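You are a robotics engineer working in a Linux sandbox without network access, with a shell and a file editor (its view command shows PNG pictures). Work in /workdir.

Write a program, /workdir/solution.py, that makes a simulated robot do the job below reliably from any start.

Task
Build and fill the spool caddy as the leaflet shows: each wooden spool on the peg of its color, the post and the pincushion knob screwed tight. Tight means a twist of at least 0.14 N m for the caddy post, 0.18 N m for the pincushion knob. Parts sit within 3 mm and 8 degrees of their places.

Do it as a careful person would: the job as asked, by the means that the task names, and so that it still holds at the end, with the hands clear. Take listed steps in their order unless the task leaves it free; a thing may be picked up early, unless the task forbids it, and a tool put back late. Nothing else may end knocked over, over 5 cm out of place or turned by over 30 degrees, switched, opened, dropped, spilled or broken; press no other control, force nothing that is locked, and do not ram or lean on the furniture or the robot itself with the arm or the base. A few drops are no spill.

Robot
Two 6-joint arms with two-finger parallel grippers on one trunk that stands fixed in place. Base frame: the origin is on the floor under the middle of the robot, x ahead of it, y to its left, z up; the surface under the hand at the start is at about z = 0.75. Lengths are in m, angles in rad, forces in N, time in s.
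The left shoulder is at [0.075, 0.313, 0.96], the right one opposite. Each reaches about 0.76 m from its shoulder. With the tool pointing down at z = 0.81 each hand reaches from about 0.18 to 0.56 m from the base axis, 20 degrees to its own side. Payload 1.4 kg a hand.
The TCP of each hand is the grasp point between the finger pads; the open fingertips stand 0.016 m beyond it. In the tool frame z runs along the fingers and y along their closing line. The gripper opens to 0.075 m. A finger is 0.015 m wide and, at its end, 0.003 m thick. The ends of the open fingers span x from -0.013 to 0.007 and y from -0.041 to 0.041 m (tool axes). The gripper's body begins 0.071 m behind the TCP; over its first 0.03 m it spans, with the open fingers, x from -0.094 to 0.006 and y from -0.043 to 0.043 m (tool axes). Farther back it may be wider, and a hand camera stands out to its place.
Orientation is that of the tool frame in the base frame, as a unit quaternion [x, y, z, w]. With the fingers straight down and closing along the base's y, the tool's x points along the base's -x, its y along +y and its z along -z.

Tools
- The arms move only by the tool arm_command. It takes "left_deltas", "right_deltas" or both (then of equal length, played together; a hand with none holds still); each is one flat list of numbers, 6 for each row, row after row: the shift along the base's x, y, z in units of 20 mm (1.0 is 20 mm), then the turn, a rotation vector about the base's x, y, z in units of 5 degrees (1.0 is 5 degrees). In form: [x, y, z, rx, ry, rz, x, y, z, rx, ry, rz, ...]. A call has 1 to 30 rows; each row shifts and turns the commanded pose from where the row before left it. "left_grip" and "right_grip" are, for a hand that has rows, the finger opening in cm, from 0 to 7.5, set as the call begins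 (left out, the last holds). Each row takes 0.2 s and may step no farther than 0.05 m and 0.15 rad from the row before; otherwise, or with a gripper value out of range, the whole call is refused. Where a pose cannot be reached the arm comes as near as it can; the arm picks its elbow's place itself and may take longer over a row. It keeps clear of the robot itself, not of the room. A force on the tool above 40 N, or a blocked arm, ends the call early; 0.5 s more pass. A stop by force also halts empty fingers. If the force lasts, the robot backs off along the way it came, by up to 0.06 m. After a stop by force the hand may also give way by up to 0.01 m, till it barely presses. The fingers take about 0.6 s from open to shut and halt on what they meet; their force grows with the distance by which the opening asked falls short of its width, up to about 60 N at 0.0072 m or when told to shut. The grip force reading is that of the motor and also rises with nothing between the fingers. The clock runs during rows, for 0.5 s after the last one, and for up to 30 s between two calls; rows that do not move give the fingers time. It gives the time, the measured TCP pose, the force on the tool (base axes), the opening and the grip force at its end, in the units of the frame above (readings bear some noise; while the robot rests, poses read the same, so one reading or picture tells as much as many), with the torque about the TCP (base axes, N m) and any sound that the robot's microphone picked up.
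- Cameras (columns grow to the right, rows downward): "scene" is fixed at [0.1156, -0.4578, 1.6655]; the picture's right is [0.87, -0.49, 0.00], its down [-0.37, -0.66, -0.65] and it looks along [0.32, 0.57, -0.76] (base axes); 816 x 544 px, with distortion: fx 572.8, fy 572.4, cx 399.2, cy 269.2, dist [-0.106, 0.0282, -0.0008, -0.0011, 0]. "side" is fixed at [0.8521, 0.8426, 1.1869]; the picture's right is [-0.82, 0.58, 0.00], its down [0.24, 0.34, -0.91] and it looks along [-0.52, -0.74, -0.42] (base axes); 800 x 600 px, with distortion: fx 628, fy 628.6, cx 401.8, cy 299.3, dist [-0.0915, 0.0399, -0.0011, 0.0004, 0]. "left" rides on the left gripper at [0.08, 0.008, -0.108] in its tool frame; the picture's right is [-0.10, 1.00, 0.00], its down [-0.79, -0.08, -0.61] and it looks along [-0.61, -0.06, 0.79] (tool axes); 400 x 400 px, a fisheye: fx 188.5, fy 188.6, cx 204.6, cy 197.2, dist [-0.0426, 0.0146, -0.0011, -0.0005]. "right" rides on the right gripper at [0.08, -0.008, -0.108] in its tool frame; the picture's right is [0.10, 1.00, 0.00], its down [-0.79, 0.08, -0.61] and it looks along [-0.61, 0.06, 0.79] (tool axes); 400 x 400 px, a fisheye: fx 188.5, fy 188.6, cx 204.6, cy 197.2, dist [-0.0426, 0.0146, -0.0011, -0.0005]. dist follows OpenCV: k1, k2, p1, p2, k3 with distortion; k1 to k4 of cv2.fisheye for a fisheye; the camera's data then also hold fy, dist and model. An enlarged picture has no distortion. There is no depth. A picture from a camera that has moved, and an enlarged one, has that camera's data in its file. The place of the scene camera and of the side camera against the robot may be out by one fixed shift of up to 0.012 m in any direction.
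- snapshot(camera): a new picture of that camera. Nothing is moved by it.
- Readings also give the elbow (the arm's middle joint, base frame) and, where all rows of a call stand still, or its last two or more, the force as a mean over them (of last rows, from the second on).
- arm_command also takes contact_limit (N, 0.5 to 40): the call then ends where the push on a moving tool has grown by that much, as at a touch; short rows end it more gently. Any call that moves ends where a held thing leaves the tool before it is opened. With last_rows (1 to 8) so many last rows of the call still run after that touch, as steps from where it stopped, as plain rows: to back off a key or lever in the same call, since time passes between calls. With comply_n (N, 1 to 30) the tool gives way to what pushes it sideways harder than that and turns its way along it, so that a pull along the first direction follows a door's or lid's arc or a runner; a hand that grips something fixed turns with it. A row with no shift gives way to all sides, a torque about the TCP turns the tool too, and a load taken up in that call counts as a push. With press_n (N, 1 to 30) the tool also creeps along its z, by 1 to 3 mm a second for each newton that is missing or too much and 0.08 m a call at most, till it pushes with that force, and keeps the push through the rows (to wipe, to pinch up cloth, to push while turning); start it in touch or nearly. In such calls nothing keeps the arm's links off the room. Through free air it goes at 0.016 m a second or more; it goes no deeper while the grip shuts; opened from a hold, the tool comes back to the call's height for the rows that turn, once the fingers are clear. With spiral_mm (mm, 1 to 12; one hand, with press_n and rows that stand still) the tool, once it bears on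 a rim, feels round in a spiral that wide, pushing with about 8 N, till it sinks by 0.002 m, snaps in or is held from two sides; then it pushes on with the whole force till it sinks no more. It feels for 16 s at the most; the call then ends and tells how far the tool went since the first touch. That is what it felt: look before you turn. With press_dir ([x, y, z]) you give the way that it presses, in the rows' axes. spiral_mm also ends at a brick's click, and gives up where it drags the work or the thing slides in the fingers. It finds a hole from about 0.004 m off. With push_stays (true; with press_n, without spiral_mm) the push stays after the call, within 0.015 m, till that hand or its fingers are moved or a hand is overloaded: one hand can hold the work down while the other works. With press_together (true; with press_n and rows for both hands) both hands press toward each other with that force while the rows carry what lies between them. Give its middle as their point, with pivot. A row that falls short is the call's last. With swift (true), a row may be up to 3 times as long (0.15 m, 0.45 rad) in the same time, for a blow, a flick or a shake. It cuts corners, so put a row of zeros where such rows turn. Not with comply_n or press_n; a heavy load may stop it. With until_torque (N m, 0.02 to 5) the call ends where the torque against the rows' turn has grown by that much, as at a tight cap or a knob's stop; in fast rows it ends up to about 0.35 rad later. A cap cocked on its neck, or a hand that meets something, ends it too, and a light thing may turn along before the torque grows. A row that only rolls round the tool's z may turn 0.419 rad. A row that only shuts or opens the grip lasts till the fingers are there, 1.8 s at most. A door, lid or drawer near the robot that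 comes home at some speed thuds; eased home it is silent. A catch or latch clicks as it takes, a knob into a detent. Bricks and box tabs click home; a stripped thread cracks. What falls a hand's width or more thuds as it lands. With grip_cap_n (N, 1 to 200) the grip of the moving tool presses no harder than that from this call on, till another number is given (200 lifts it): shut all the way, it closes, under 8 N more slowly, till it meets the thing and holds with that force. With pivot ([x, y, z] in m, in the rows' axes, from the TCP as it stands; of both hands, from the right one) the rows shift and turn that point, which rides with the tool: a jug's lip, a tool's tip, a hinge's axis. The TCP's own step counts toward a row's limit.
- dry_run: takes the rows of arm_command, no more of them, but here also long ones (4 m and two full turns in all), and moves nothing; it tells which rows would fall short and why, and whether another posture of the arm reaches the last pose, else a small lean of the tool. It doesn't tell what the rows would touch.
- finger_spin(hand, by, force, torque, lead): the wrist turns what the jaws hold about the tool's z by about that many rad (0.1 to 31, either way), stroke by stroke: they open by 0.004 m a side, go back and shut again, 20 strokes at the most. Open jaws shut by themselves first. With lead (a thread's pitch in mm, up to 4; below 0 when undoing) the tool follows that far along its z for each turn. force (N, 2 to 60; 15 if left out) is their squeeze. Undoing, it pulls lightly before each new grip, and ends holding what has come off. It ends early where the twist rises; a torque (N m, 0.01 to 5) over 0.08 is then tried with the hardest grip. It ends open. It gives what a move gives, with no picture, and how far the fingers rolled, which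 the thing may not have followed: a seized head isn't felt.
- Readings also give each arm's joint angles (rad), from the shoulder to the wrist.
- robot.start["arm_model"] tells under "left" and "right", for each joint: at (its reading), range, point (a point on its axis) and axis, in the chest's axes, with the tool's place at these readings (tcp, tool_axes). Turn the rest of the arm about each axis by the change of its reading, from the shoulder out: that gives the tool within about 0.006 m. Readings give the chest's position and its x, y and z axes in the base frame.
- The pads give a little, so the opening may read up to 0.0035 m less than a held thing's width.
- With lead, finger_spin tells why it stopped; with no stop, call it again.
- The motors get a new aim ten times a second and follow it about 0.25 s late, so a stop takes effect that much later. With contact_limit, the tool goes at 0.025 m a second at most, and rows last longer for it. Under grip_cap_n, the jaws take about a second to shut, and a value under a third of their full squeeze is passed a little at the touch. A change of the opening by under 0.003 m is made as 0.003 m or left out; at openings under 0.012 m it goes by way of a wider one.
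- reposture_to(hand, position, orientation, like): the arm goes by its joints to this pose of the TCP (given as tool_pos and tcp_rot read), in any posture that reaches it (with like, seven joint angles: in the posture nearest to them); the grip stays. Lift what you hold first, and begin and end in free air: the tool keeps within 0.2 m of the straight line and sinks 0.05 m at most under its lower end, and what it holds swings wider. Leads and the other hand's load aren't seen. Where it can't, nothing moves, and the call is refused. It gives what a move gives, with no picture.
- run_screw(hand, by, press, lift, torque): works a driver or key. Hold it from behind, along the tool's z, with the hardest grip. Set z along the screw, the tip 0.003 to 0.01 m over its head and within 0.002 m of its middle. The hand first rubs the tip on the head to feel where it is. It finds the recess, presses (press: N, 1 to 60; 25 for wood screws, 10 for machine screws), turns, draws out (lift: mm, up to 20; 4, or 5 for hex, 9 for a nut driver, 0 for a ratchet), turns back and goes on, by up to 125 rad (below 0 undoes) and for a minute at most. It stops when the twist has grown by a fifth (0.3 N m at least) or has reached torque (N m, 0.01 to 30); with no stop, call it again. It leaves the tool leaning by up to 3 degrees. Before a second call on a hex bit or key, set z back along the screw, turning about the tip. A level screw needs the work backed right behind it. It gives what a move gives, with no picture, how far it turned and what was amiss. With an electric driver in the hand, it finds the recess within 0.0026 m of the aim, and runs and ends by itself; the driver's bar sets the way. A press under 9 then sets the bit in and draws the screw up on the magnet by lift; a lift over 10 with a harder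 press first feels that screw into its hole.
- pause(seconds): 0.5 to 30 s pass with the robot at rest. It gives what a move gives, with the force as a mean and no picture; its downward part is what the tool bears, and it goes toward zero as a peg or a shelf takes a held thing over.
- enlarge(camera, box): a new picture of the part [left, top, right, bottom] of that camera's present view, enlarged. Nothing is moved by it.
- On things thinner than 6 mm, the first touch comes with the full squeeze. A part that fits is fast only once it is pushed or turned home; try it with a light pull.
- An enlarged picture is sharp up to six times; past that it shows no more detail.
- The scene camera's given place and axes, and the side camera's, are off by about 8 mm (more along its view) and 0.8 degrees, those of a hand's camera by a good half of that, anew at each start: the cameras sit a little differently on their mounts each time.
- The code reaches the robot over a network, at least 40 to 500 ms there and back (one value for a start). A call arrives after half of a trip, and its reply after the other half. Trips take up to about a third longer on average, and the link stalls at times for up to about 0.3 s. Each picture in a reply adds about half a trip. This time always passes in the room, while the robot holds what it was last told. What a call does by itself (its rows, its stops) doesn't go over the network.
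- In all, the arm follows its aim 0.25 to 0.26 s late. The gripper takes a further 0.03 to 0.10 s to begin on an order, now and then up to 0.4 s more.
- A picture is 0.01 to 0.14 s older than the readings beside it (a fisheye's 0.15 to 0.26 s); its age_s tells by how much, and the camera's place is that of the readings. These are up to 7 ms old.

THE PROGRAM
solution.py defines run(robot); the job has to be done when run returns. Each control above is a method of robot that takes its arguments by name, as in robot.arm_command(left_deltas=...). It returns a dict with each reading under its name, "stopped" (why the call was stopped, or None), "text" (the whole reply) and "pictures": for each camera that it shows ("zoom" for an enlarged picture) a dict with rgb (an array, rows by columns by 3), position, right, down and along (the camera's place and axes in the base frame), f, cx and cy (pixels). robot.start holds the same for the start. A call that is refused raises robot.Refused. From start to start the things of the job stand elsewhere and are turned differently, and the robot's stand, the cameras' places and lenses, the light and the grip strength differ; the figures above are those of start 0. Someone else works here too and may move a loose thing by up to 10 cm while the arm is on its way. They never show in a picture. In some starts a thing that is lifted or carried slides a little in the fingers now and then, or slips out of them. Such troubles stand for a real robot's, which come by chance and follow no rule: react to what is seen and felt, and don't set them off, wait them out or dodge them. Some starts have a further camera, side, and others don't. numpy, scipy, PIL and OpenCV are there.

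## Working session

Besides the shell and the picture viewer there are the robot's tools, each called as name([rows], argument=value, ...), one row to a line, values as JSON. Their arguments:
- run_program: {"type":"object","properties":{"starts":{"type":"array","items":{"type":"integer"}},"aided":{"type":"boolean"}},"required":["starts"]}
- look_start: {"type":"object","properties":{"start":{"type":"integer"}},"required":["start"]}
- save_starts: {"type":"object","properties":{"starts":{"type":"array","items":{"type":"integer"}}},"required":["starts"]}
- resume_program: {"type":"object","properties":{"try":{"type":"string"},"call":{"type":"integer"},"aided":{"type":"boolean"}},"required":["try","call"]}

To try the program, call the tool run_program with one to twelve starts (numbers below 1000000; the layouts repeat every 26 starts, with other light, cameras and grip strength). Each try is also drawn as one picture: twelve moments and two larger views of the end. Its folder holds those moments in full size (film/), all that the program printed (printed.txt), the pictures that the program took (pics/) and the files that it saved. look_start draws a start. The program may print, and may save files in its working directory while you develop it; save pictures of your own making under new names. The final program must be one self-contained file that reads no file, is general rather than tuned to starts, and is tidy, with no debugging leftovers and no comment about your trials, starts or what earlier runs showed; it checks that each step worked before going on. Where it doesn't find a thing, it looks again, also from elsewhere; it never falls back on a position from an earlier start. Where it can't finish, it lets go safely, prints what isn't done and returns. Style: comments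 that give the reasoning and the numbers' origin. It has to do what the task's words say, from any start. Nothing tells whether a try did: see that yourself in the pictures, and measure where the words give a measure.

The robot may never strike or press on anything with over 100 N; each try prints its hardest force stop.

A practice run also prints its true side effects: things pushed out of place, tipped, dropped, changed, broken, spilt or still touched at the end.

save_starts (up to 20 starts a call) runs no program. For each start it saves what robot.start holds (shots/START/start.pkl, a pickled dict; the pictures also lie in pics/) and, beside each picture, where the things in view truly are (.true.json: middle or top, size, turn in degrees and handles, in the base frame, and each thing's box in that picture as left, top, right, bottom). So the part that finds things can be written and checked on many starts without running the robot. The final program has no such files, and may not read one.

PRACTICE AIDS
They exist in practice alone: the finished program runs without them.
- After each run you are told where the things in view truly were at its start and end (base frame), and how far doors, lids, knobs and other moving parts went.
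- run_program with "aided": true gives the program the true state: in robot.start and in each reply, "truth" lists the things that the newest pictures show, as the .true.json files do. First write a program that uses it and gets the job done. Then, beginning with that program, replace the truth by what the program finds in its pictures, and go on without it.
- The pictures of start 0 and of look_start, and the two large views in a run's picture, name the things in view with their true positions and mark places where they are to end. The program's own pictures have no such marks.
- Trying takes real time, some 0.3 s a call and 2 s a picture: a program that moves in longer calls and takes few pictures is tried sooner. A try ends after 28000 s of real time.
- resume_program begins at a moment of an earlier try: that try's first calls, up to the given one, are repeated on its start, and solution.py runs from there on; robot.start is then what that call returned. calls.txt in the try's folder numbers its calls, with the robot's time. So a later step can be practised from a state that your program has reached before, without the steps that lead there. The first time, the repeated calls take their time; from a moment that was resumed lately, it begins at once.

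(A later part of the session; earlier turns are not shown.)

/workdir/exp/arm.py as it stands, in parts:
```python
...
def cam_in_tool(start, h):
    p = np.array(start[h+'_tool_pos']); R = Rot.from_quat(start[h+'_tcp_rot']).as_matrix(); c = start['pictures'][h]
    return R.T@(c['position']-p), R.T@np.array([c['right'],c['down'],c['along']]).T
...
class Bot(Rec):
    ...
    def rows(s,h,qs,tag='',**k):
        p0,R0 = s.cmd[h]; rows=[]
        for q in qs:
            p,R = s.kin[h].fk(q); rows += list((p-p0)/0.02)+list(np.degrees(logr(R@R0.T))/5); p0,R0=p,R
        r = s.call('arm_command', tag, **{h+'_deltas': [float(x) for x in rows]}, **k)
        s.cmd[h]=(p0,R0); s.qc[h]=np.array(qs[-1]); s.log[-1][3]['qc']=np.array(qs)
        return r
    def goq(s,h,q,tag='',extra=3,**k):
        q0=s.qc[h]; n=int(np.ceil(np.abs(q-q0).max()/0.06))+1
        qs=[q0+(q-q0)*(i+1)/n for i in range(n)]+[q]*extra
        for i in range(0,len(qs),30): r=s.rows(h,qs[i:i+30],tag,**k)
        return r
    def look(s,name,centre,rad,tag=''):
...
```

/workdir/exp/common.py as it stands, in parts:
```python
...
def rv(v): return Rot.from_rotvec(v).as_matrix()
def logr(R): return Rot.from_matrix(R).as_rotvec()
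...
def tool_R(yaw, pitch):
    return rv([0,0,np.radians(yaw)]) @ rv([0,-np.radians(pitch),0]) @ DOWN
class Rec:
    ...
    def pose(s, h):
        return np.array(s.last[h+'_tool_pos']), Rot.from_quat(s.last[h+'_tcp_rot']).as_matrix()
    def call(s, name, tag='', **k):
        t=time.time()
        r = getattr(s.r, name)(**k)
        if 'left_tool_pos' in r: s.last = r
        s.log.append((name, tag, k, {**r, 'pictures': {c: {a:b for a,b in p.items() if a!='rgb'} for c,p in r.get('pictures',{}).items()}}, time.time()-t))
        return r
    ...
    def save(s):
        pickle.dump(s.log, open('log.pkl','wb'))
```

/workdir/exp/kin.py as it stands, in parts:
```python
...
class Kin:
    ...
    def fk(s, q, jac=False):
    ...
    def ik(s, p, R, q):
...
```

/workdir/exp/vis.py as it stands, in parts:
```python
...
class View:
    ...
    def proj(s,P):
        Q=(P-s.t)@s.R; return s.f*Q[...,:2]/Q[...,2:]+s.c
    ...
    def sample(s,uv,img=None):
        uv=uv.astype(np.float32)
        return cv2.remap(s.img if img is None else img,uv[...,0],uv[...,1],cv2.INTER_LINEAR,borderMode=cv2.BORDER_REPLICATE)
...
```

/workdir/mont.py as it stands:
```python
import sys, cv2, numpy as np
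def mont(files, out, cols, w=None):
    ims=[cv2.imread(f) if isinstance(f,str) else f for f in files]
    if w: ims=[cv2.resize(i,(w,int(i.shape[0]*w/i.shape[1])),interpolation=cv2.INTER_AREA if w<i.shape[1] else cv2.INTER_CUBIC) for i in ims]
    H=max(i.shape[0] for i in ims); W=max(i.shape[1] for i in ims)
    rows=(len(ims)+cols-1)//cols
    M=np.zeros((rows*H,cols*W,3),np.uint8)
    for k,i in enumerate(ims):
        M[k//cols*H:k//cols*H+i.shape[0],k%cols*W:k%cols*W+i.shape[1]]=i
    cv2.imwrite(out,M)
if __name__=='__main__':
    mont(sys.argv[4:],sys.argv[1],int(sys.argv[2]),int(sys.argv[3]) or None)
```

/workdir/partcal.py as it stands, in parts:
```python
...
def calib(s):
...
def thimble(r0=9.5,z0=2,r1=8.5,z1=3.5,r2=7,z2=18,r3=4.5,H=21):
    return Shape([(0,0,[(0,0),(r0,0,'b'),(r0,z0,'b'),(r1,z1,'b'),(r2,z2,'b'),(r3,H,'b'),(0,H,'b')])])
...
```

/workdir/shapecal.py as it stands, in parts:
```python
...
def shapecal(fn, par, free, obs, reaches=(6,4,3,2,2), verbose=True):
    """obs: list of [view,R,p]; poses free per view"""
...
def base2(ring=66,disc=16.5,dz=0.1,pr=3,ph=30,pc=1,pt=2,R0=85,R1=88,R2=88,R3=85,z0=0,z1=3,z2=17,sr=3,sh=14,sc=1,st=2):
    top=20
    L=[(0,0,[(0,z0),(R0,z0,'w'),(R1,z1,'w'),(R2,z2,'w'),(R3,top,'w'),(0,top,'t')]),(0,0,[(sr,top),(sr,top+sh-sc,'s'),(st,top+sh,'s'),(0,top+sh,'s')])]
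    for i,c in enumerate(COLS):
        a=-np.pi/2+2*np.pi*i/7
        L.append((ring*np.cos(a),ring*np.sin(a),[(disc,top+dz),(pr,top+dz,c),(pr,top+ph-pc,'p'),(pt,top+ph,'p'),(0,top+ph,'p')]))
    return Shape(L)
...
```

View /workdir/v/a.png

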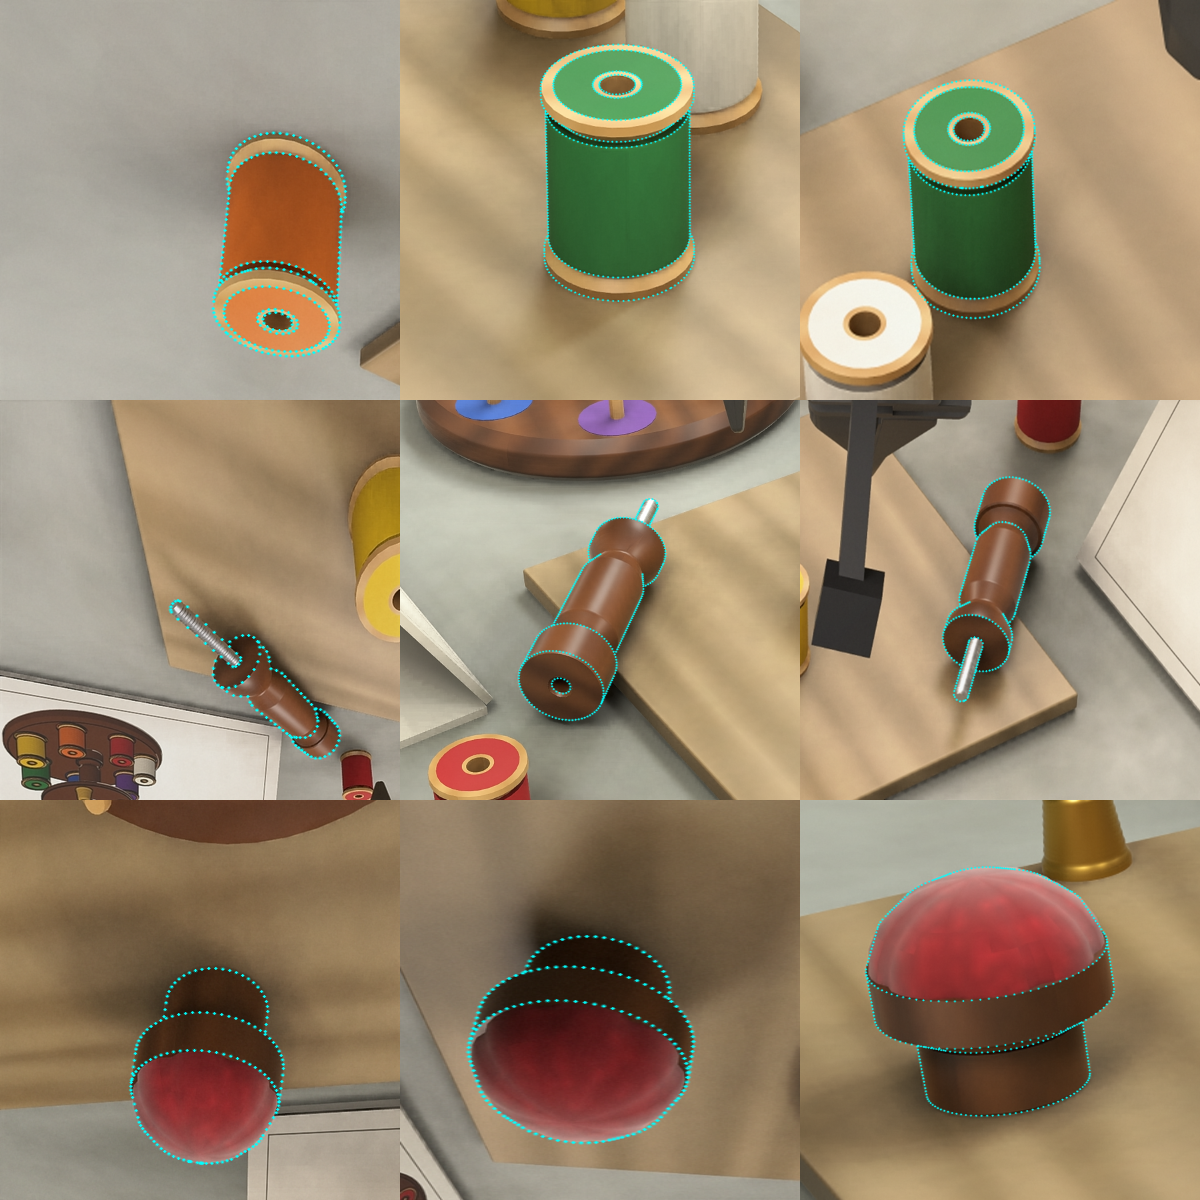

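```bash
cd /workdir
python3 - <<'EOF'
import pickle,collections
for r in ('005_start0','005_start4','006_start0'):
    log=pickle.load(open(f'/workdir/runs/{r}/log.pkl','rb'))
    d=collections.defaultdict(list)
    for n,t,k,x,dt in log: d[n].append(dt)
    print(r,{k:(len(v),round(sum(v))) for k,v in d.items()})
EOF
cat > fingcal.py <<'EOF'
from partcal import *
log=pickle.load(open('runs/006_start0/log.pkl','rb')); st=pickle.load(open('shots/0/start.pkl','rb'))
obs=[(k['camera'],r['last'][k['camera']+'_opening'],r['pictures']['zoom']) for n,t,k,r,d in log if n=='enlarge' and t=='fing']
print([(h,o,p['f']) for h,o,p in obs])
def mount(h):
    sg=1 if h=='left' else -1
    t=np.array([0.08,0.008*sg,-0.108]); R=cam_in_tool(st,h)[1]; return Rot.from_matrix(R).as_matrix(),t
print(cam_in_tool(st,'left'),cam_in_tool(st,'right'))
# outline of the +y finger, y measured from the pad's face
V0=np.array([[5,26,-58],[6.5,6.3,-15],[7,2.7,14],[7,1.5,16],[7,0,15.3],[-3,0,15.3],[-29,0,-20]],float)
def outline(V,op,side,idx=None):
    return np.c_[V[:,0],side*(V[:,1]+op*500),V[:,2]]*1e-3
def resid(x,reach=None,data=None):
    V=V0+x[:V0.size].reshape(-1,3); out=[]
    for (h,op,v,R,t),D in zip(views,data):
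        d=x[V0.size+(0 if h=='left' else 6):][:6]; v.R=R@rv(d[3:]*1e-3); v.t=t+d[:3]*1e-3
        for side,i,pts in D:
            a,b=v.proj(outline(V,op,side)[i:i+2]); n=np.array([a[1]-b[1],b[0]-a[0]]); out.append((pts-a)@n/np.linalg.norm(n))
    pri=np.r_[x[:V0.size]/np.array([[5,8,0.1],[3,3,5],[.3,2,1],[.1,1,.05],[.1,.5,1],[3,.5,1],[5,.5,.1]]).ravel(),x[V0.size:]/np.tile([3,3,3,6,6,6],2)]
    return np.r_[np.concatenate(out)/0.5,pri]
views=[(h,op,View(p),*mount(h)) for h,op,p in obs]
x=np.zeros(V0.size+12)
for reach in (45,25,12,6,3,3):
    V=V0+x[:V0.size].reshape(-1,3); data=[]
    for h,op,v,R,t in views:
        d=x[V0.size+(0 if h=='left' else 6):][:6]; v.R=R@rv(d[3:]*1e-3); v.t=t+d[:3]*1e-3; D=[]; g=v.img.mean(2)
        for side in (1,-1):
            uv=v.proj(outline(V,op,side))
            for i in ((0,1,5) if reach>10 else (0,1,2,5)):
                if i==5 and op<0.02: continue
                a,b=uv[i:i+2]; L=np.linalg.norm(b-a); n=np.array([a[1]-b[1],b[0]-a[0]])/L*side
                u=np.linspace(0.15,0.85,max(2,int(L/8)))[:,None]; P=a+u*(b-a); P=P[(P>5).all(1)&(P<395).all(1)]
                if not len(P): continue
                ss=np.arange(-reach,reach+.1,.25); pr=v.sample(P[:,None]+ss[:,None]*n,g); gr=-(pr[:,4:]-pr[:,:-4]); j=gr.argmax(1); ok=gr.max(1)>12
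                D.append((side,i,(P+ss[2:-2][j][:,None]*n)[ok]))
        if reach<30:
            for side in (1,-1):
                uv=v.proj(outline(V,op,side)); P=uv[3]+[0,0]; ss=np.arange(-reach,reach+.1,.25); n=np.array([0,-1.]); pr=v.sample(P+ss[None,:,None]*n,g)[0]; gr=pr[4:]-pr[:-4]
                D.append((side,3,(P+ss[2:-2][gr.argmax()]*n)[None]))
        data.append(D)
    r=least_squares(resid,x,args=(reach,data),loss='cauchy',f_scale=max(1,reach/4)); x=r.x; print(reach,len(r.fun),np.median(abs(r.fun))*.5)
V=V0+x[:V0.size].reshape(-1,3); print(V.round(2),x[V0.size:].round(1))
ims=[]
for h,op,v,R,t in views:
    im=np.ascontiguousarray(v.rgb[...,::-1])
    for side in (1,-1): cv2.polylines(im,[np.round(v.proj(outline(V,op,side))*16).astype(np.int32)],False,(0,0,255),1,cv2.LINE_AA,4)
    ims.append(im)
mont([ims[i] for i in (0,4,7,13)],'v/a.png',4)
EOF
python3 fingcal.py
```

```text
005_start0 {'enlarge': (74, 64), 'arm_command': (100, 369)}
005_start4 {'enlarge': (74, 67), 'arm_command': (95, 355)}
006_start0 {'enlarge': (106, 88), 'arm_command': (236, 523)}
[('left', 0.0751, 377.8), ('left', 0.05, 377.8), ('left', 0.0301, 377.8), ('left', 0.0149, 377.8), ('left', 0.0149, 1047.1), ('left', 0.0, 377.8), ('left', 0.0, 1047.1), ('right', 0.0751, 379.4), ('right', 0.05, 379.4), ('right', 0.0301, 379.4), ('right', 0.0149, 379.4), ('right', 0.0149, 1062.1), ('right', 0.0, 379.4), ('right', 0.0, 1062.1)]
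(array([ 0.0801,  0.0079, -0.1072]), array([[-0.0973, -0.7872, -0.609 ],
       [ 0.9953, -0.0761, -0.0606],
       [ 0.0014, -0.6119,  0.791 ]])) (array([ 0.0798, -0.0074, -0.1083]), array([[ 0.0988, -0.7872, -0.6088],
       [ 0.9951,  0.0776,  0.0612],
       [-0.0009, -0.6119,  0.791 ]]))
45 325 2.4015244060619727
25 417 1.5146640169482162
12 510 0.3973805750992684
6 522 0.3694861680293249
3 449 0.278864596507072
3 479 0.31397521366820264
[[  5.    26.   -58.  ]
 [-35.43   0.52 -14.58]
 [-11.91  -0.07  13.82]
 [  7.01   0.36  16.  ]
 [  6.99   0.36  15.97]
 [-55.14   0.03  15.24]
 [-18.15 -11.47 -20.  ]] [-10.4  -5.6   7.7  -1.    8.   -2.8  -0.5   1.7  -1.7   0.1  10.   10.1]
```

View /workdir/v/a.png

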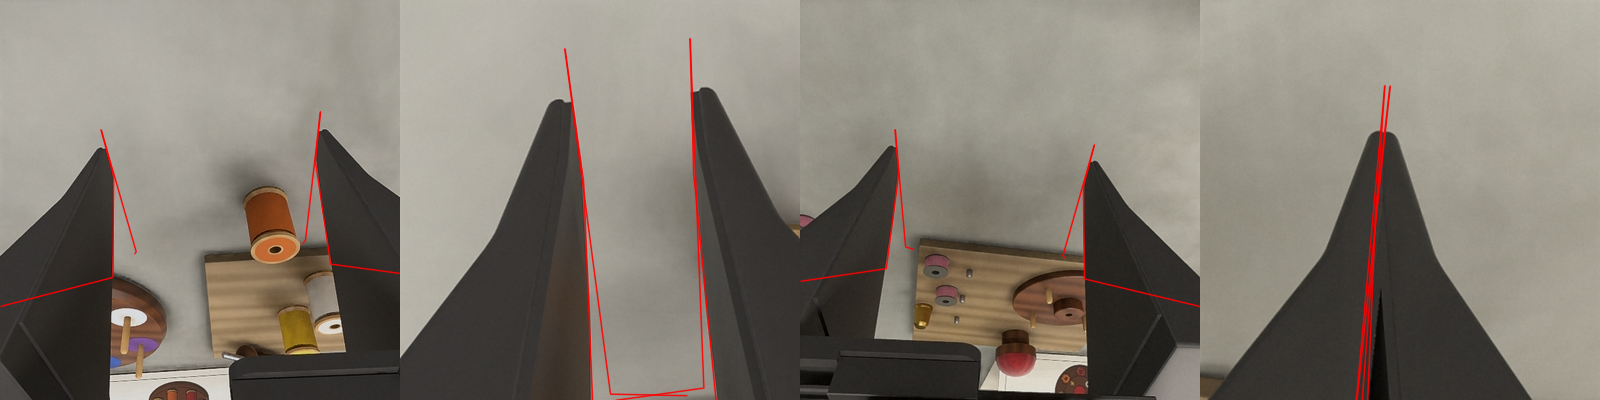

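```bash
cd /workdir; sed -i 's/gr=-(pr\[:,4:\]-pr\[:,:-4\])/gr=(pr[:,4:]-pr[:,:-4])/; s/\[5,26,-58\],\[6.5,6.3,-15\],\[7,2.7,14\]/[5,20,-58],[6.5,6.3,-15],[7,2.7,14]/' fingcal.py; python3 fingcal.py | tail -12
```

```text
25 929 0.9537356073770936
12 922 0.575062726831015
6 910 0.5129750681077767
3 788 0.34834726807948363
3 794 0.31213195346425276
[[ 10.11  21.1  -58.  ]
 [  8.02   6.37 -20.36]
 [  6.99   0.57  13.95]
 [  7.     1.59  16.  ]
 [  6.99   1.59  15.99]
 [ -1.86  -0.34  15.17]
 [-33.22   0.69 -20.  ]] [-5.9 -4.9  4.5 -2.8  2.5 -4.7  3.6  3.6 -5.6  3.4 -1.7  9. ]
```

View /workdir/v/a.png

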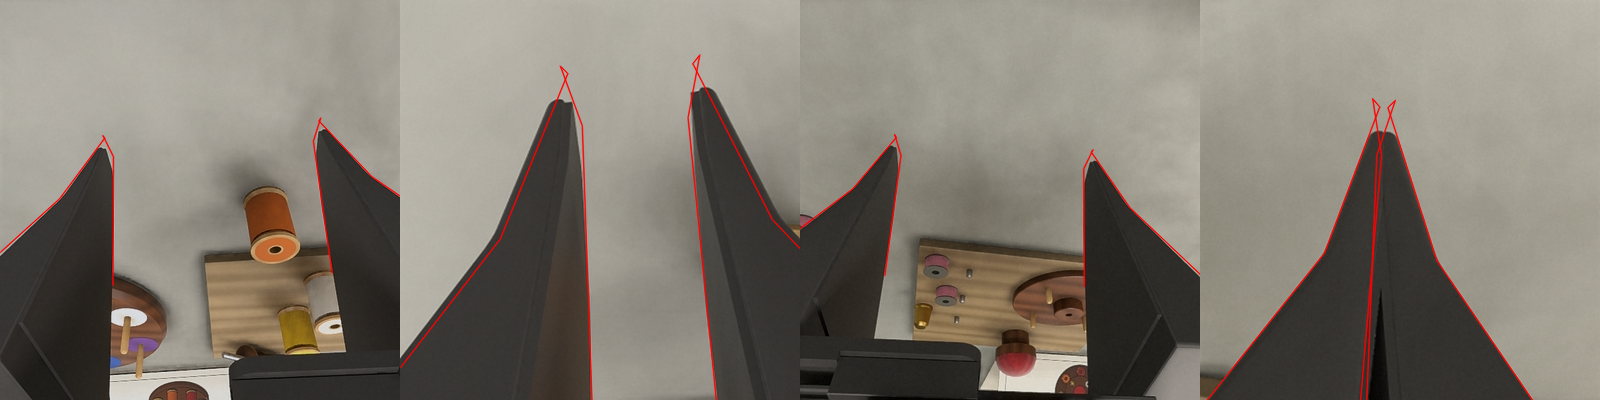

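```bash
cd /workdir; cat > fingcal.py <<'EOF'
from partcal import *
from scipy.spatial import cKDTree
log=pickle.load(open('runs/006_start0/log.pkl','rb')); st=pickle.load(open('shots/0/start.pkl','rb'))
obs=[(k['camera'],r['last'][k['camera']+'_opening'],r['pictures']['zoom']) for n,t,k,r,d in log if n=='enlarge' and t=='fing']
obs=[o for o in obs if o[1]>0.01]
def mount(h):
    sg=1 if h=='left' else -1
    return Rot.from_matrix(cam_in_tool(st,h)[1]).as_matrix(),np.array([0.08,0.008*sg,-0.108])
V0=np.array([[5,15,-40],[6.5,6.3,-15],[7,3.2,13],[7,2,16],[7,0,15.3],[-3,0,15.3],[-29,0,-20]],float)
def outline(V,op,side): return np.c_[V[:,0],side*(V[:,1]+op*500),V[:,2]]*1e-3
views=[]
for h,op,p in obs:
    v=View(p); g=cv2.resize(v.img.max(2),None,fx=4,fy=4,interpolation=cv2.INTER_CUBIC); m=(g<0.62*np.median(g[:300])).astype(np.uint8)
    c=np.vstack([c[:,0] for c in cv2.findContours(m,cv2.RETR_LIST,cv2.CHAIN_APPROX_NONE)[0]]); c=(c+0.5)/4-0.5; c=c[(c>2).all(1)&(c<397).all(1)]
    views.append((h,op,v,*mount(h),c,cKDTree(c)))
def setcam(x,h,v,R,t):
    d=x[V0.size+(0 if h=='left' else 6):][:6]; v.R=R@rv(d[3:]*1e-3); v.t=t+d[:3]*1e-3
def resid(x,data):
    V=V0+x[:V0.size].reshape(-1,3); out=[]
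    for (h,op,v,R,t,c,tr),D in zip(views,data):
        setcam(x,h,v,R,t)
        for side,i,pts in D:
            a,b=v.proj(outline(V,op,side)[i:i+2]); n=np.array([a[1]-b[1],b[0]-a[0]]); out.append((pts-a)@n/np.linalg.norm(n))
    pri=np.r_[x[:V0.size]/np.array([[3,8,0.1],[2,3,5],[.3,2,.3],[.05,.3,.05],[.1,.5,1],[3,.5,.5],[5,.5,.1]]).ravel(),x[V0.size:]/np.tile([3,3,3,6,6,6],2)]
    return np.r_[np.concatenate(out)/0.5,pri]
x=np.zeros(V0.size+12)
for reach in (60,60,40,30,20,12,8,6,3,3,2):
    V=V0+x[:V0.size].reshape(-1,3); data=[]
    for h,op,v,R,t,c,tr in views:
        setcam(x,h,v,R,t); D=[]
        for side in (1,-1):
            uv=v.proj(outline(V,op,side))
            for i in (0,1,2,3,4,5):
                if i>=4 and reach>10: continue
                a,b=uv[i:i+2]; L=np.linalg.norm(b-a); P=a+np.linspace(0.15,0.85,max(4,int(L/12)))[:,None]*(b-a); P=P[(P>5).all(1)&(P<395).all(1)]
                if not len(P): continue
                if reach>25:
                    if i!=3: continue
                    near=c[np.linalg.norm(c-uv[3],axis=1)<reach*v.f/1000+10]; D.append((side,3,near[near[:,1].argmin()][None].repeat(5,0))); D.append((side,1,near[near[:,1].argmin()][None]+[[side*0.001*v.f/0.14,0]]*5)); continue
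                d,j=tr.query(P); D.append((side,i,c[j][d<reach]))
        data.append(D)
    x0=x.copy(); k=V0.size if reach>25 else 0
    r=least_squares(lambda y:resid(np.r_[x0[:k],y],data),x[k:],loss='cauchy',f_scale=max(1,reach/4)); x[k:]=r.x; print(reach,len(r.fun),np.median(abs(r.fun))*.5)
V=V0+x[:V0.size].reshape(-1,3); print(V.round(2),x[V0.size:].round(1))
ims=[]
for h,op,v,R,t,c,tr in views:
    im=np.ascontiguousarray(v.rgb[...,::-1])
    for side in (1,-1): cv2.polylines(im,[np.round(v.proj(outline(V,op,side))*16).astype(np.int32)],False,(0,0,255),1,cv2.LINE_AA,4)
    ims.append(im)
mont([ims[i] for i in (0,4,5,9)],'v/a.png',4)
EOF
python3 fingcal.py | tail -10
```

```text
3 734 0.1676574550165922
3 732 0.16403865714433077
2 730 0.16468905797542355
[[  7.68  19.41 -40.  ]
 [  6.99   7.82 -11.48]
 [  6.91   3.02  15.02]
 [  7.     2.04  16.  ]
 [  5.57   0.25  16.94]
 [ -7.94  -0.07  13.04]
 [-33.66   0.79 -20.  ]] [-3.8 -4.5  9.2 -3.7 -0.  -3.3  5.6  2.9 -0.7  3.4  1.9  8.2]
```

View /workdir/v/a.png

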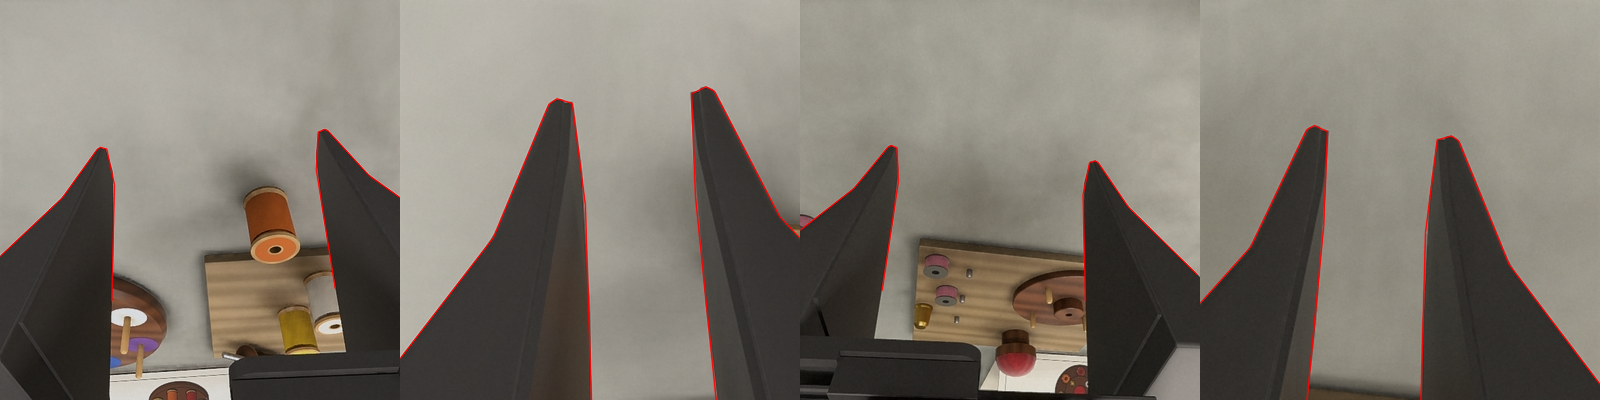

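```bash
cd /workdir
cat > exp/e4.py <<'EOF'
def run(robot):
    c = Bot(robot)
    TT=robot.start['truth']
    B=np.array([t for t in TT if t['name']=='caddy base'][0]['centre'])
    h='left'; k=c.kin[h]; home=c.qc[h].copy()
    az=np.degrees(np.arctan2(B[1]-0.3,B[0]-0.06))
    q,ok=k.ik(B+[0.02,0,0.09],tool_R(az,20),home)
    c.goq(h,q+[0,-0.2,0,0,0,0],left_grip=7.5); c.goq(h,q,extra=6); c.look(h,B,0.1,'s')
    for j,(st,n) in enumerate(((0.002,12),(0.003,12),(0.004,12),(0.004,12),(0.003,12),(0.003,12))):
        for sg in (1,-1):
            for i in range(n):
                q=q.copy(); q[j]+=sg*st*(-1 if j in(1,2) else 1)*(1 if j!=3 else -1)
                c.rows(h,[q,q],f'j{j}'); c.look(h,B,0.1,f'j{j}')
    c.goq(h,q+[0,-0.2,0,0,0,0],left_grip=0)
    # settling after a longer move
    for n in (0,1,2,4):
        c.goq(h,q+[0.1,-0.2,0.1,0.1,0.1,0.1],extra=3); c.goq(h,q,'settle%d'%n,extra=n)
        for i in range(3): c.call('pause','settle%d'%n,seconds=0.5); c.log[-1][3]['qc']=q[None]
    c.goq(h,q+[0,-0.2,0,0,0,0])
    for r,ph in ((0.66,45),(0.672,45),(0.69,50),(0.70,55),(0.715,60)):
        p=np.array([0.06+r*np.cos(0.3),0.3+r*np.sin(0.3),0.78]); R=tool_R(np.degrees(0.3),ph); p0,R0=c.cmd[h]
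        out=c.call('dry_run',left_deltas=[float(x) for x in list((p-p0)/0.02)+list(np.degrees(logr(R@R0.T))/5)]); print(r,ph,k.ik(p,R,[-0.3,1.2,0.5,0.5,1.57,0]),out['text'][:120])
    h='right'; k=c.kin[h]; home=c.qc[h].copy()
    for pos,ph,z0 in (([0.36,-0.45],0,0.80),([0.6,-0.47],72,0.85)):
        q,ok=k.ik(np.array(pos+[0.9]),tool_R(-20,ph),home); c.goq(h,q,right_grip=0.5)
        for z in np.arange(z0,z0-0.085,-0.005):
            q,ok=k.ik(np.array(pos+[z]),tool_R(-20,ph),q); r=c.goq(h,q,'touch',extra=1)
            print(ph,'%.3f'%z,r['right_tool_pos'],r['right_force'],r['stopped'],np.round((q-c.q(h))*1000))
            if r['stopped'] or r['right_force'][2]>25: break
        c.look('scene',c.pose(h)[0],0.15,'touch')
        c.goq(h,k.ik(np.array(pos+[0.9]),tool_R(-20,ph),q)[0])
    c.save(); print(' '*2500)
EOF
cat exp/common.py exp/kin.py exp/arm.py exp/e4.py > solution.py
```

```text
(no output)
```

run_program(starts=[4], aided=true)

```text
start 4: the program ran to its end; ended at 270 s after 358 calls; force stops 0; side effects: none; picture: runs/007_start4/film.png
truly, at the start (base frame, m): caddy base middle [0.521, 0.018, 0.775], turned -92.0 degrees; green wooden spool middle [0.46, 0.307, 0.779], turned -169.0 degrees; white wooden spool middle [0.472, 0.248, 0.779], turned -169.0 degrees; red wooden spool middle [0.609, 0.278, 0.779], turned 176.0 degrees; purple wooden spool middle [0.519, 0.318, 0.779], turned -169.0 degrees; yellow wooden spool middle [0.531, 0.26, 0.779], turned -169.0 degrees; blue wooden spool middle [0.681, 0.319, 0.77], turned 92.0 degrees; orange wooden spool middle [0.525, 0.471, 0.77], turned 166.0 degrees; upper caddy tier middle [0.498, -0.155, 0.769], turned -90.0 degrees; pink-wound steel bobbin middle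 [0.442, -0.285, 0.765], turned -82.0 degrees; pink-wound steel bobbin middle [0.51, -0.297, 0.765], turned 20.0 degrees; pink-wound steel bobbin middle [0.3, -0.035, 0.756], turned -26.0 degrees; brass thimble middle [0.588, -0.299, 0.77], turned 146.0 degrees; caddy post middle [0.331, 0.377, 0.764], turned 156.0 degrees; pincushion knob middle [0.768, -0.232, 0.772], turned 23.0 degrees; spool board middle [0.531, 0.26, 0.754], turned -79.0 degrees
truly, at the end (base frame, m): caddy base middle [0.521, 0.018, 0.775], turned -92.0 degrees; green wooden spool middle [0.46, 0.307, 0.779], turned -169.0 degrees; white wooden spool middle [0.472, 0.248, 0.779], turned -169.0 degrees; red wooden spool middle [0.609, 0.278, 0.779], turned 176.0 degrees; purple wooden spool middle [0.519, 0.318, 0.779], turned -169.0 degrees; yellow wooden spool middle [0.531, 0.26, 0.779], turned -169.0 degrees; blue wooden spool middle [0.681, 0.319, 0.77], turned 92.0 degrees; orange wooden spool middle [0.525, 0.471, 0.77], turned 166.0 degrees; upper caddy tier middle [0.498, -0.155, 0.769], turned -90.0 degrees; pink-wound steel bobbin middle [0.442, -0.285, 0.765], turned -82.0 degrees; pink-wound steel bobbin middle [0.51, -0.297, 0.765], turned 20.0 degrees; pink-wound steel bobbin middle [0.3, -0.035, 0.756], turned -26.0 degrees; brass thimble middle [0.588, -0.299, 0.77], turned 146.0 degrees; caddy post middle [0.331, 0.377, 0.764], turned 156.0 degrees; pincushion knob middle [0.768, -0.232, 0.772], turned 23.0 degrees; spool caddy leaflet middle [0.76, 0.04, 0.883], turned -90.0 degrees
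```

```bash
cd /workdir; cat runs/007*/printed.txt | cut -c1-220; cat > t6.py <<'EOF'
from partcal import *
from t3 import coarse
log=pickle.load(open('runs/007_start4/log.pkl','rb')); st=pickle.load(open('shots/4/start.pkl','rb'))
cams=calib(4); k=Kin(st,'left'); ct,cR=cam_in_tool(st,'left'); sh=base2(disc=16.47,pr=2.93,ph=29.4,pt=2.45,R0=83,R1=87.4,R2=87.75,R3=83.95,z0=-1,z1=3.4,z2=13.4,sr=2.5,sh=13.8,st=1.9)
b=[t for t in log[-1][3]['truth']+log[3][3]['truth']+log[4][3]['truth']+log[5][3]['truth'] if t['name']=='caddy base'][0]; R0=rv([0,0,np.radians(b['yaw'])]); p0=np.array(b['centre'][:2]+[0.75])
out={}; prev=None
for n,tag,kw,r,dt in log:
    if 'qc' in r: qc=r['qc'][-1]
    if tag.startswith('settle'):
        q=k.ik(np.array(r['left_tool_pos']),Rot.from_quat(r['left_tcp_rot']).as_matrix(),qc)[0]; print(tag,r['clock'],np.round((qc-q)*1000).astype(int),end=' | ' if n!='pause' or True else '\n')
    if n!='enlarge' or kw['camera']!='left': continue
    pic=r['pictures']['zoom']; v0=View(pic); Rm=v0.R@cR.T; q=k.ik(v0.t-Rm@ct,Rm,qc)[0]
    v=View(pic,*cams['left'](pic,r['last'])); R,p,ql,_=fit(v,sh,R0,p0)
    c=p+R@[0,0,0.02]; Q=(c-v.t)@v.R; Rq=v.R.T@R
    if tag!='s':
        j=int(tag[1]); _,Rt,J,P,A=k.fk(q,True); g=-np.cross(A[j],c-P[j])@v.R; wr=-A[j]@v.R
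        d=((Q-prev[0])@g/0.0001**2+logr(Rq@prev[1].T)@wr/0.0007**2)/(g@g/0.0001**2+1/0.0007**2)
        out.setdefault(j,[]).append((qc[j]-prev[3][j],q[j]-prev[2][j],d,qc[j]-q[j]))
    prev=(Q,Rq,q,qc)
print()
for j,a in out.items():
    a=np.array(a)*1000; print('j',j+1,'step',a[0,0].round(1))
    for nm,i in (('read',1),('link',2),('c-r',3)): print('  ',nm,' '.join('%.1f'%x for x in a[:,i]))
EOF
python3 t6.py
```

```text
0.66 45 (array([-0.3001,  1.2959,  0.7174,  0.343 ,  1.5708,  0.0001]), np.True_) every row is in reach
0.672 45 (array([-0.3001,  1.4308,  0.4431,  0.4824,  1.5708,  0.0001]), np.True_) every row is in reach
0.69 50 (array([-0.3001,  1.4688,  0.4167,  0.3836,  1.5708,  0.0001]), np.True_) every row is in reach
0.7 55 (array([-0.3001,  1.4126,  0.589 ,  0.1803,  1.5708,  0.0001]), np.True_) every row is in reach
0.715 60 (array([-0.3001,  1.4536,  0.5676,  0.0733,  1.5708,  0.0001]), np.True_) every row is in reach
0 0.800 [0.3615, -0.455, 0.8083] [0.9, -1.2, 3.1] None [  6.  17.  13. -16.  -7.  11.]
0 0.795 [0.3626, -0.4549, 0.8037] [0.6, -0.6, 3.5] None [  6.  20.  12. -13.  -7.  11.]
0 0.790 [0.3631, -0.4555, 0.7981] [0.9, -1.2, 3.1] None [  6.  17.  14. -12.  -7.  11.]
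0 0.785 [0.3632, -0.455, 0.7934] [0.2, -0.7, 2.9] None [  6.  17.  14. -12.  -7.  11.]
0 0.780 [0.3632, -0.455, 0.7884] [0.2, -1.2, 2.1] None [  6.  20.  11. -12.  -7.  11.]
0 0.775 [0.3632, -0.4555, 0.7831] [1.0, -0.4, 3.0] None [  6.  16.  15. -12.  -7.  11.]
0 0.770 [0.3625, -0.455, 0.7785] [-1.1, -0.8, 2.6] None [  6.  21.  10. -13.  -7.  11.]
0 0.765 [0.3634, -0.4551, 0.7733] [0.5, -0.2, 1.9] None [  6.  21.  11. -12.  -7.  11.]
0 0.760 [0.3633, -0.4551, 0.7682] [-0.4, 0.2, 3.3] None [  6.  19.  11. -12.  -7.  11.]
0 0.755 [0.3635, -0.4551, 0.7657] [-0.7, -1.7, 5.8] None [  4.  25.  14. -20.  -7.  11.]
0 0.750 [0.3635, -0.4551, 0.7655] [-1.4, -0.4, 8.2] None [  4.  37.  15. -35.  -7.  11.]
0 0.745 [0.3632, -0.4553, 0.765] [-3.5, 0.3, 10.1] None [  6.  50.  17. -49.  -7.  11.]
0 0.740 [0.3632, -0.4553, 0.7647] [-3.5, 0.4, 13.1] None [  6.  61.  18. -64.  -7.  11.]
0 0.735 [0.3633, -0.4554, 0.7647] [-4.5, 0.0, 17.5] None [  6.  74.  20. -76.  -9.  11.]
0 0.730 [0.3633, -0.4554, 0.7644] [-5.6, 1.0, 19.8] None [  6.  86.  23. -91.  -9.  11.]
0 0.725 [0.3635, -0.4555, 0.7638] [-5.3, 2.1, 21.6] None [   6.   96.   28. -110.   -9.   11.]
0 0.720 [0.3635, -0.4556, 0.7634] [-4.6, 1.2, 25.7] None [   6.  104.   34. -129.   -9.    9.]
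72 0.850 [0.6025, -0.4722, 0.8594] [0.8, -0.4, 2.5] None [  3.  20.  16. -31.   9.   9.]
72 0.845 [0.6033, -0.4719, 0.8555] [0.0, -1.3, 4.0] None [  3.  19.  14. -28.   9.   9.]
72 0.840 [0.6032, -0.4718, 0.8502] [0.2, -1.1, 3.5] None [  3.  20.  14. -27.   9.   9.]
72 0.835 [0.6035, -0.472, 0.8462] [0.5, -1.8, 3.7] None [  3.  21.  14. -24.   9.   9.]
72 0.830 [0.6029, -0.4717, 0.8392] [0.0, 0.2, 3.8] None [  3.  20.  11. -27.   9.   9.]
72 0.825 [0.6027, -0.4716, 0.8342] [0.4, -1.1, 4.3] None [  3.  19.  10. -25.   9.   9.]
72 0.820 [0.6023, -0.4717, 0.8297] [-1.3, 0.7, 4.7] None [  3.  23.   8. -28.   9.   9.]
72 0.815 [0.6016, -0.4712, 0.8225] [-1.2, 0.0, 3.4] None [  3.  20.   6. -26.   9.   9.]
72 0.810 [0.601, -0.4708, 0.817] [-0.9, -0.1, 4.4] None [  3.  20.   4. -25.   9.   9.]
72 0.805 [0.6002, -0.471, 0.8112] [-3.0, -0.1, 4.3] None [  3.  20.   1. -27.   9.   9.]
72 0.800 [0.6, -0.4704, 0.8078] [-4.4, 0.3, 5.9] None [  3.  29.  -2. -31.   7.   9.]
72 0.795 [0.6, -0.4705, 0.8074] [-8.8, 1.6, 10.0] None [  3.  43.  -6. -42.   7.   9.]
72 0.790 [0.5998, -0.4709, 0.8073] [-9.7, 1.6, 14.5] None [  3.  60. -10. -55.   7.   9.]
72 0.785 [0.5999, -0.4707, 0.8069] [-11.3, 2.0, 19.6] None [  3.  74. -14. -66.   7.   9.]
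72 0.780 [0.6, -0.4706, 0.8064] [-14.8, 3.4, 23.0] None [  3.  89. -19. -78.   7.   9.]
72 0.775 [0.5998, -0.4709, 0.8061] [-19.1, 5.2, 28.9] None [  3. 105. -22. -88.   7.   9.]
                                                                                                                                                                                                                            
settle0 182.1 [ -5   1  47 -48 -17 -19] | settle0 183.1 [ -5  -5  50 -31 -12 -15] | settle0 184.2 [ -5  -6  53 -33 -12 -14] | settle0 185.3 [ -5  -9  58 -35 -12 -14] | settle1 189.3 [ -3   7   2 -29  -8 -15] | settle1 190.4 [ -3  13 -12 -10  -9 -12] | settle1 191.5 [ -3  13 -12 -10  -9 -12] | settle1 192.6 [ -3  12 -10 -11  -9 -12] | settle2 196.8 [ -4  37 -53   2 -12 -13] | settle2 197.9 [ -4  46 -71  11 -12 -13] | settle2 199.0 [ -4  52 -83  17 -12 -13] | settle2 200.1 [ -4  27 -30  -7 -11 -13] | settle4 204.7 [ -5   7  15 -15  -9 -10] | settle4 205.8 [ -5   6  18 -16 -10 -11] | settle4 206.9 [ -5   9  12 -13 -10 -11] | settle4 208.0 [ -5  10  10 -12  -9 -11] | 
j 1 step 2.0
   read 1.2 1.6 0.3 -0.2 0.4 3.6 0.5 2.9 1.2 3.1 0.3 2.1 0.0 0.5 -0.6 -1.8 -1.0 -1.2 -1.0 -0.9 0.1 -0.7 -3.1 -3.8
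   link -0.1 -0.6 -0.1 0.0 0.2 3.5 0.2 3.0 1.2 2.9 0.6 2.4 0.2 -0.0 0.2 0.0 -0.0 -0.1 -0.1 -0.2 0.0 -0.2 -3.4 -3.3
   c-r 0.5 0.9 2.6 4.8 6.4 4.8 6.2 5.3 6.1 5.0 6.6 6.5 4.5 2.0 0.5 0.3 -0.7 -1.6 -2.6 -3.7 -5.8 -7.1 -6.0 -4.2
j 2 step -3.0
   read 19.0 -5.8 14.2 2.0 -2.4 23.0 -7.8 11.6 -27.4 30.8 -5.4 -38.9 -1.7 22.4 1.6 -0.8 41.8 -49.2 0.7 -29.5 -5.8 44.0 1.8 -1.3
   link 4.7 9.4 2.8 6.9 -0.3 4.7 1.9 -2.3 -21.5 17.0 -5.0 -26.3 0.8 15.0 -0.5 -0.3 22.2 -26.0 -4.8 -16.5 3.8 23.8 -0.5 -0.8
   c-r 2.5 5.3 -11.9 -16.9 -17.5 -43.5 -38.7 -53.3 -28.9 -62.7 -60.3 -24.4 -19.8 -39.2 -37.8 -33.9 -72.7 -20.6 -18.2 14.3 23.1 -17.9 -16.7 -12.4
j 3 step -4.0
   read -12.3 54.5 -7.2 -2.0 -16.0 -18.3 1.9 -0.8 3.5 20.7 -49.3 20.2 -1.6 -20.6 0.0 31.4 -31.4 3.2 1.3 0.1 56.4 -36.6 -1.2 3.7
   link 19.7 -42.3 2.8 0.0 7.9 43.1 -14.7 -4.2 -1.2 -21.3 31.2 -19.9 -0.5 11.8 -0.4 -25.4 32.3 -7.9 -0.1 -0.0 -45.5 42.6 9.4 -13.1
   c-r 54.8 -3.7 -0.5 -2.5 9.5 23.8 17.9 14.7 7.2 -17.5 27.8 3.6 9.1 33.8 37.8 10.4 45.8 46.6 49.2 53.2 0.8 41.4 46.6 46.9
j 4 step -4.0
   read -34.5 13.0 -26.7 7.0 2.0 10.6 -8.8 -22.9 30.7 -3.8 -0.0 -31.6 44.4 -14.2 -3.2 18.3 -0.6 -13.4 27.5 -7.7 11.9 -11.3 19.5 -27.3
   link -19.1 21.6 -15.1 5.4 -0.2 10.8 -3.6 -20.9 17.2 3.6 -4.3 -27.3 37.6 -24.6 -2.4 19.2 -0.2 -12.5 30.5 -12.6 8.8 -10.1 8.7 -12.5
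   c-r 7.9 -9.1 13.6 2.6 -3.4 -18.0 -13.2 5.7 -29.0 -29.2 -33.2 -5.6 -46.0 -27.8 -20.6 -34.8 -30.2 -12.8 -36.3 -24.6 -32.4 -17.1 -32.6 -1.3
j 5 step 3.0
   read 0.5 4.7 0.9 -0.0 0.0 4.8 5.3 0.1 4.7 0.1 4.2 3.6 1.1 0.4 0.2 -3.1 0.0 0.1 -0.0 -4.4 -0.2 0.0 -10.0 0.5
   link 0.7 1.7 2.5 -0.0 0.2 5.4 5.1 0.1 4.3 0.2 4.2 4.1 0.6 0.5 0.2 -1.2 0.3 -0.1 0.1 -3.9 -0.3 0.0 -12.6 3.9
   c-r 4.8 3.1 5.2 8.3 11.2 9.4 7.1 10.0 8.3 11.2 10.0 9.3 5.3 1.9 -1.3 -1.3 -4.3 -7.3 -10.3 -8.9 -11.8 -14.8 -7.8 -11.3
j 6 step 3.0
   read 0.3 -0.1 0.2 0.5 -0.1 8.7 0.1 0.1 9.8 0.4 0.0 9.7 0.2 -0.6 0.2 -1.1 -0.0 -0.2 0.1 -4.1 -0.2 -4.1 -0.6 -0.0
   link -0.0 0.0 -16.6 18.4 0.0 7.8 2.8 -0.0 9.4 0.6 0.0 6.2 1.2 2.5 0.2 -2.8 -0.0 -0.1 -0.1 -3.1 -0.1 -5.9 -2.5 0.1
   c-r 5.7 8.8 11.7 14.2 17.3 11.7 14.6 17.4 10.7 13.3 16.3 9.6 6.4 4.0 0.8 -1.1 -4.0 -6.9 -10.0 -8.8 -11.6 -10.5 -12.9 -15.9
```

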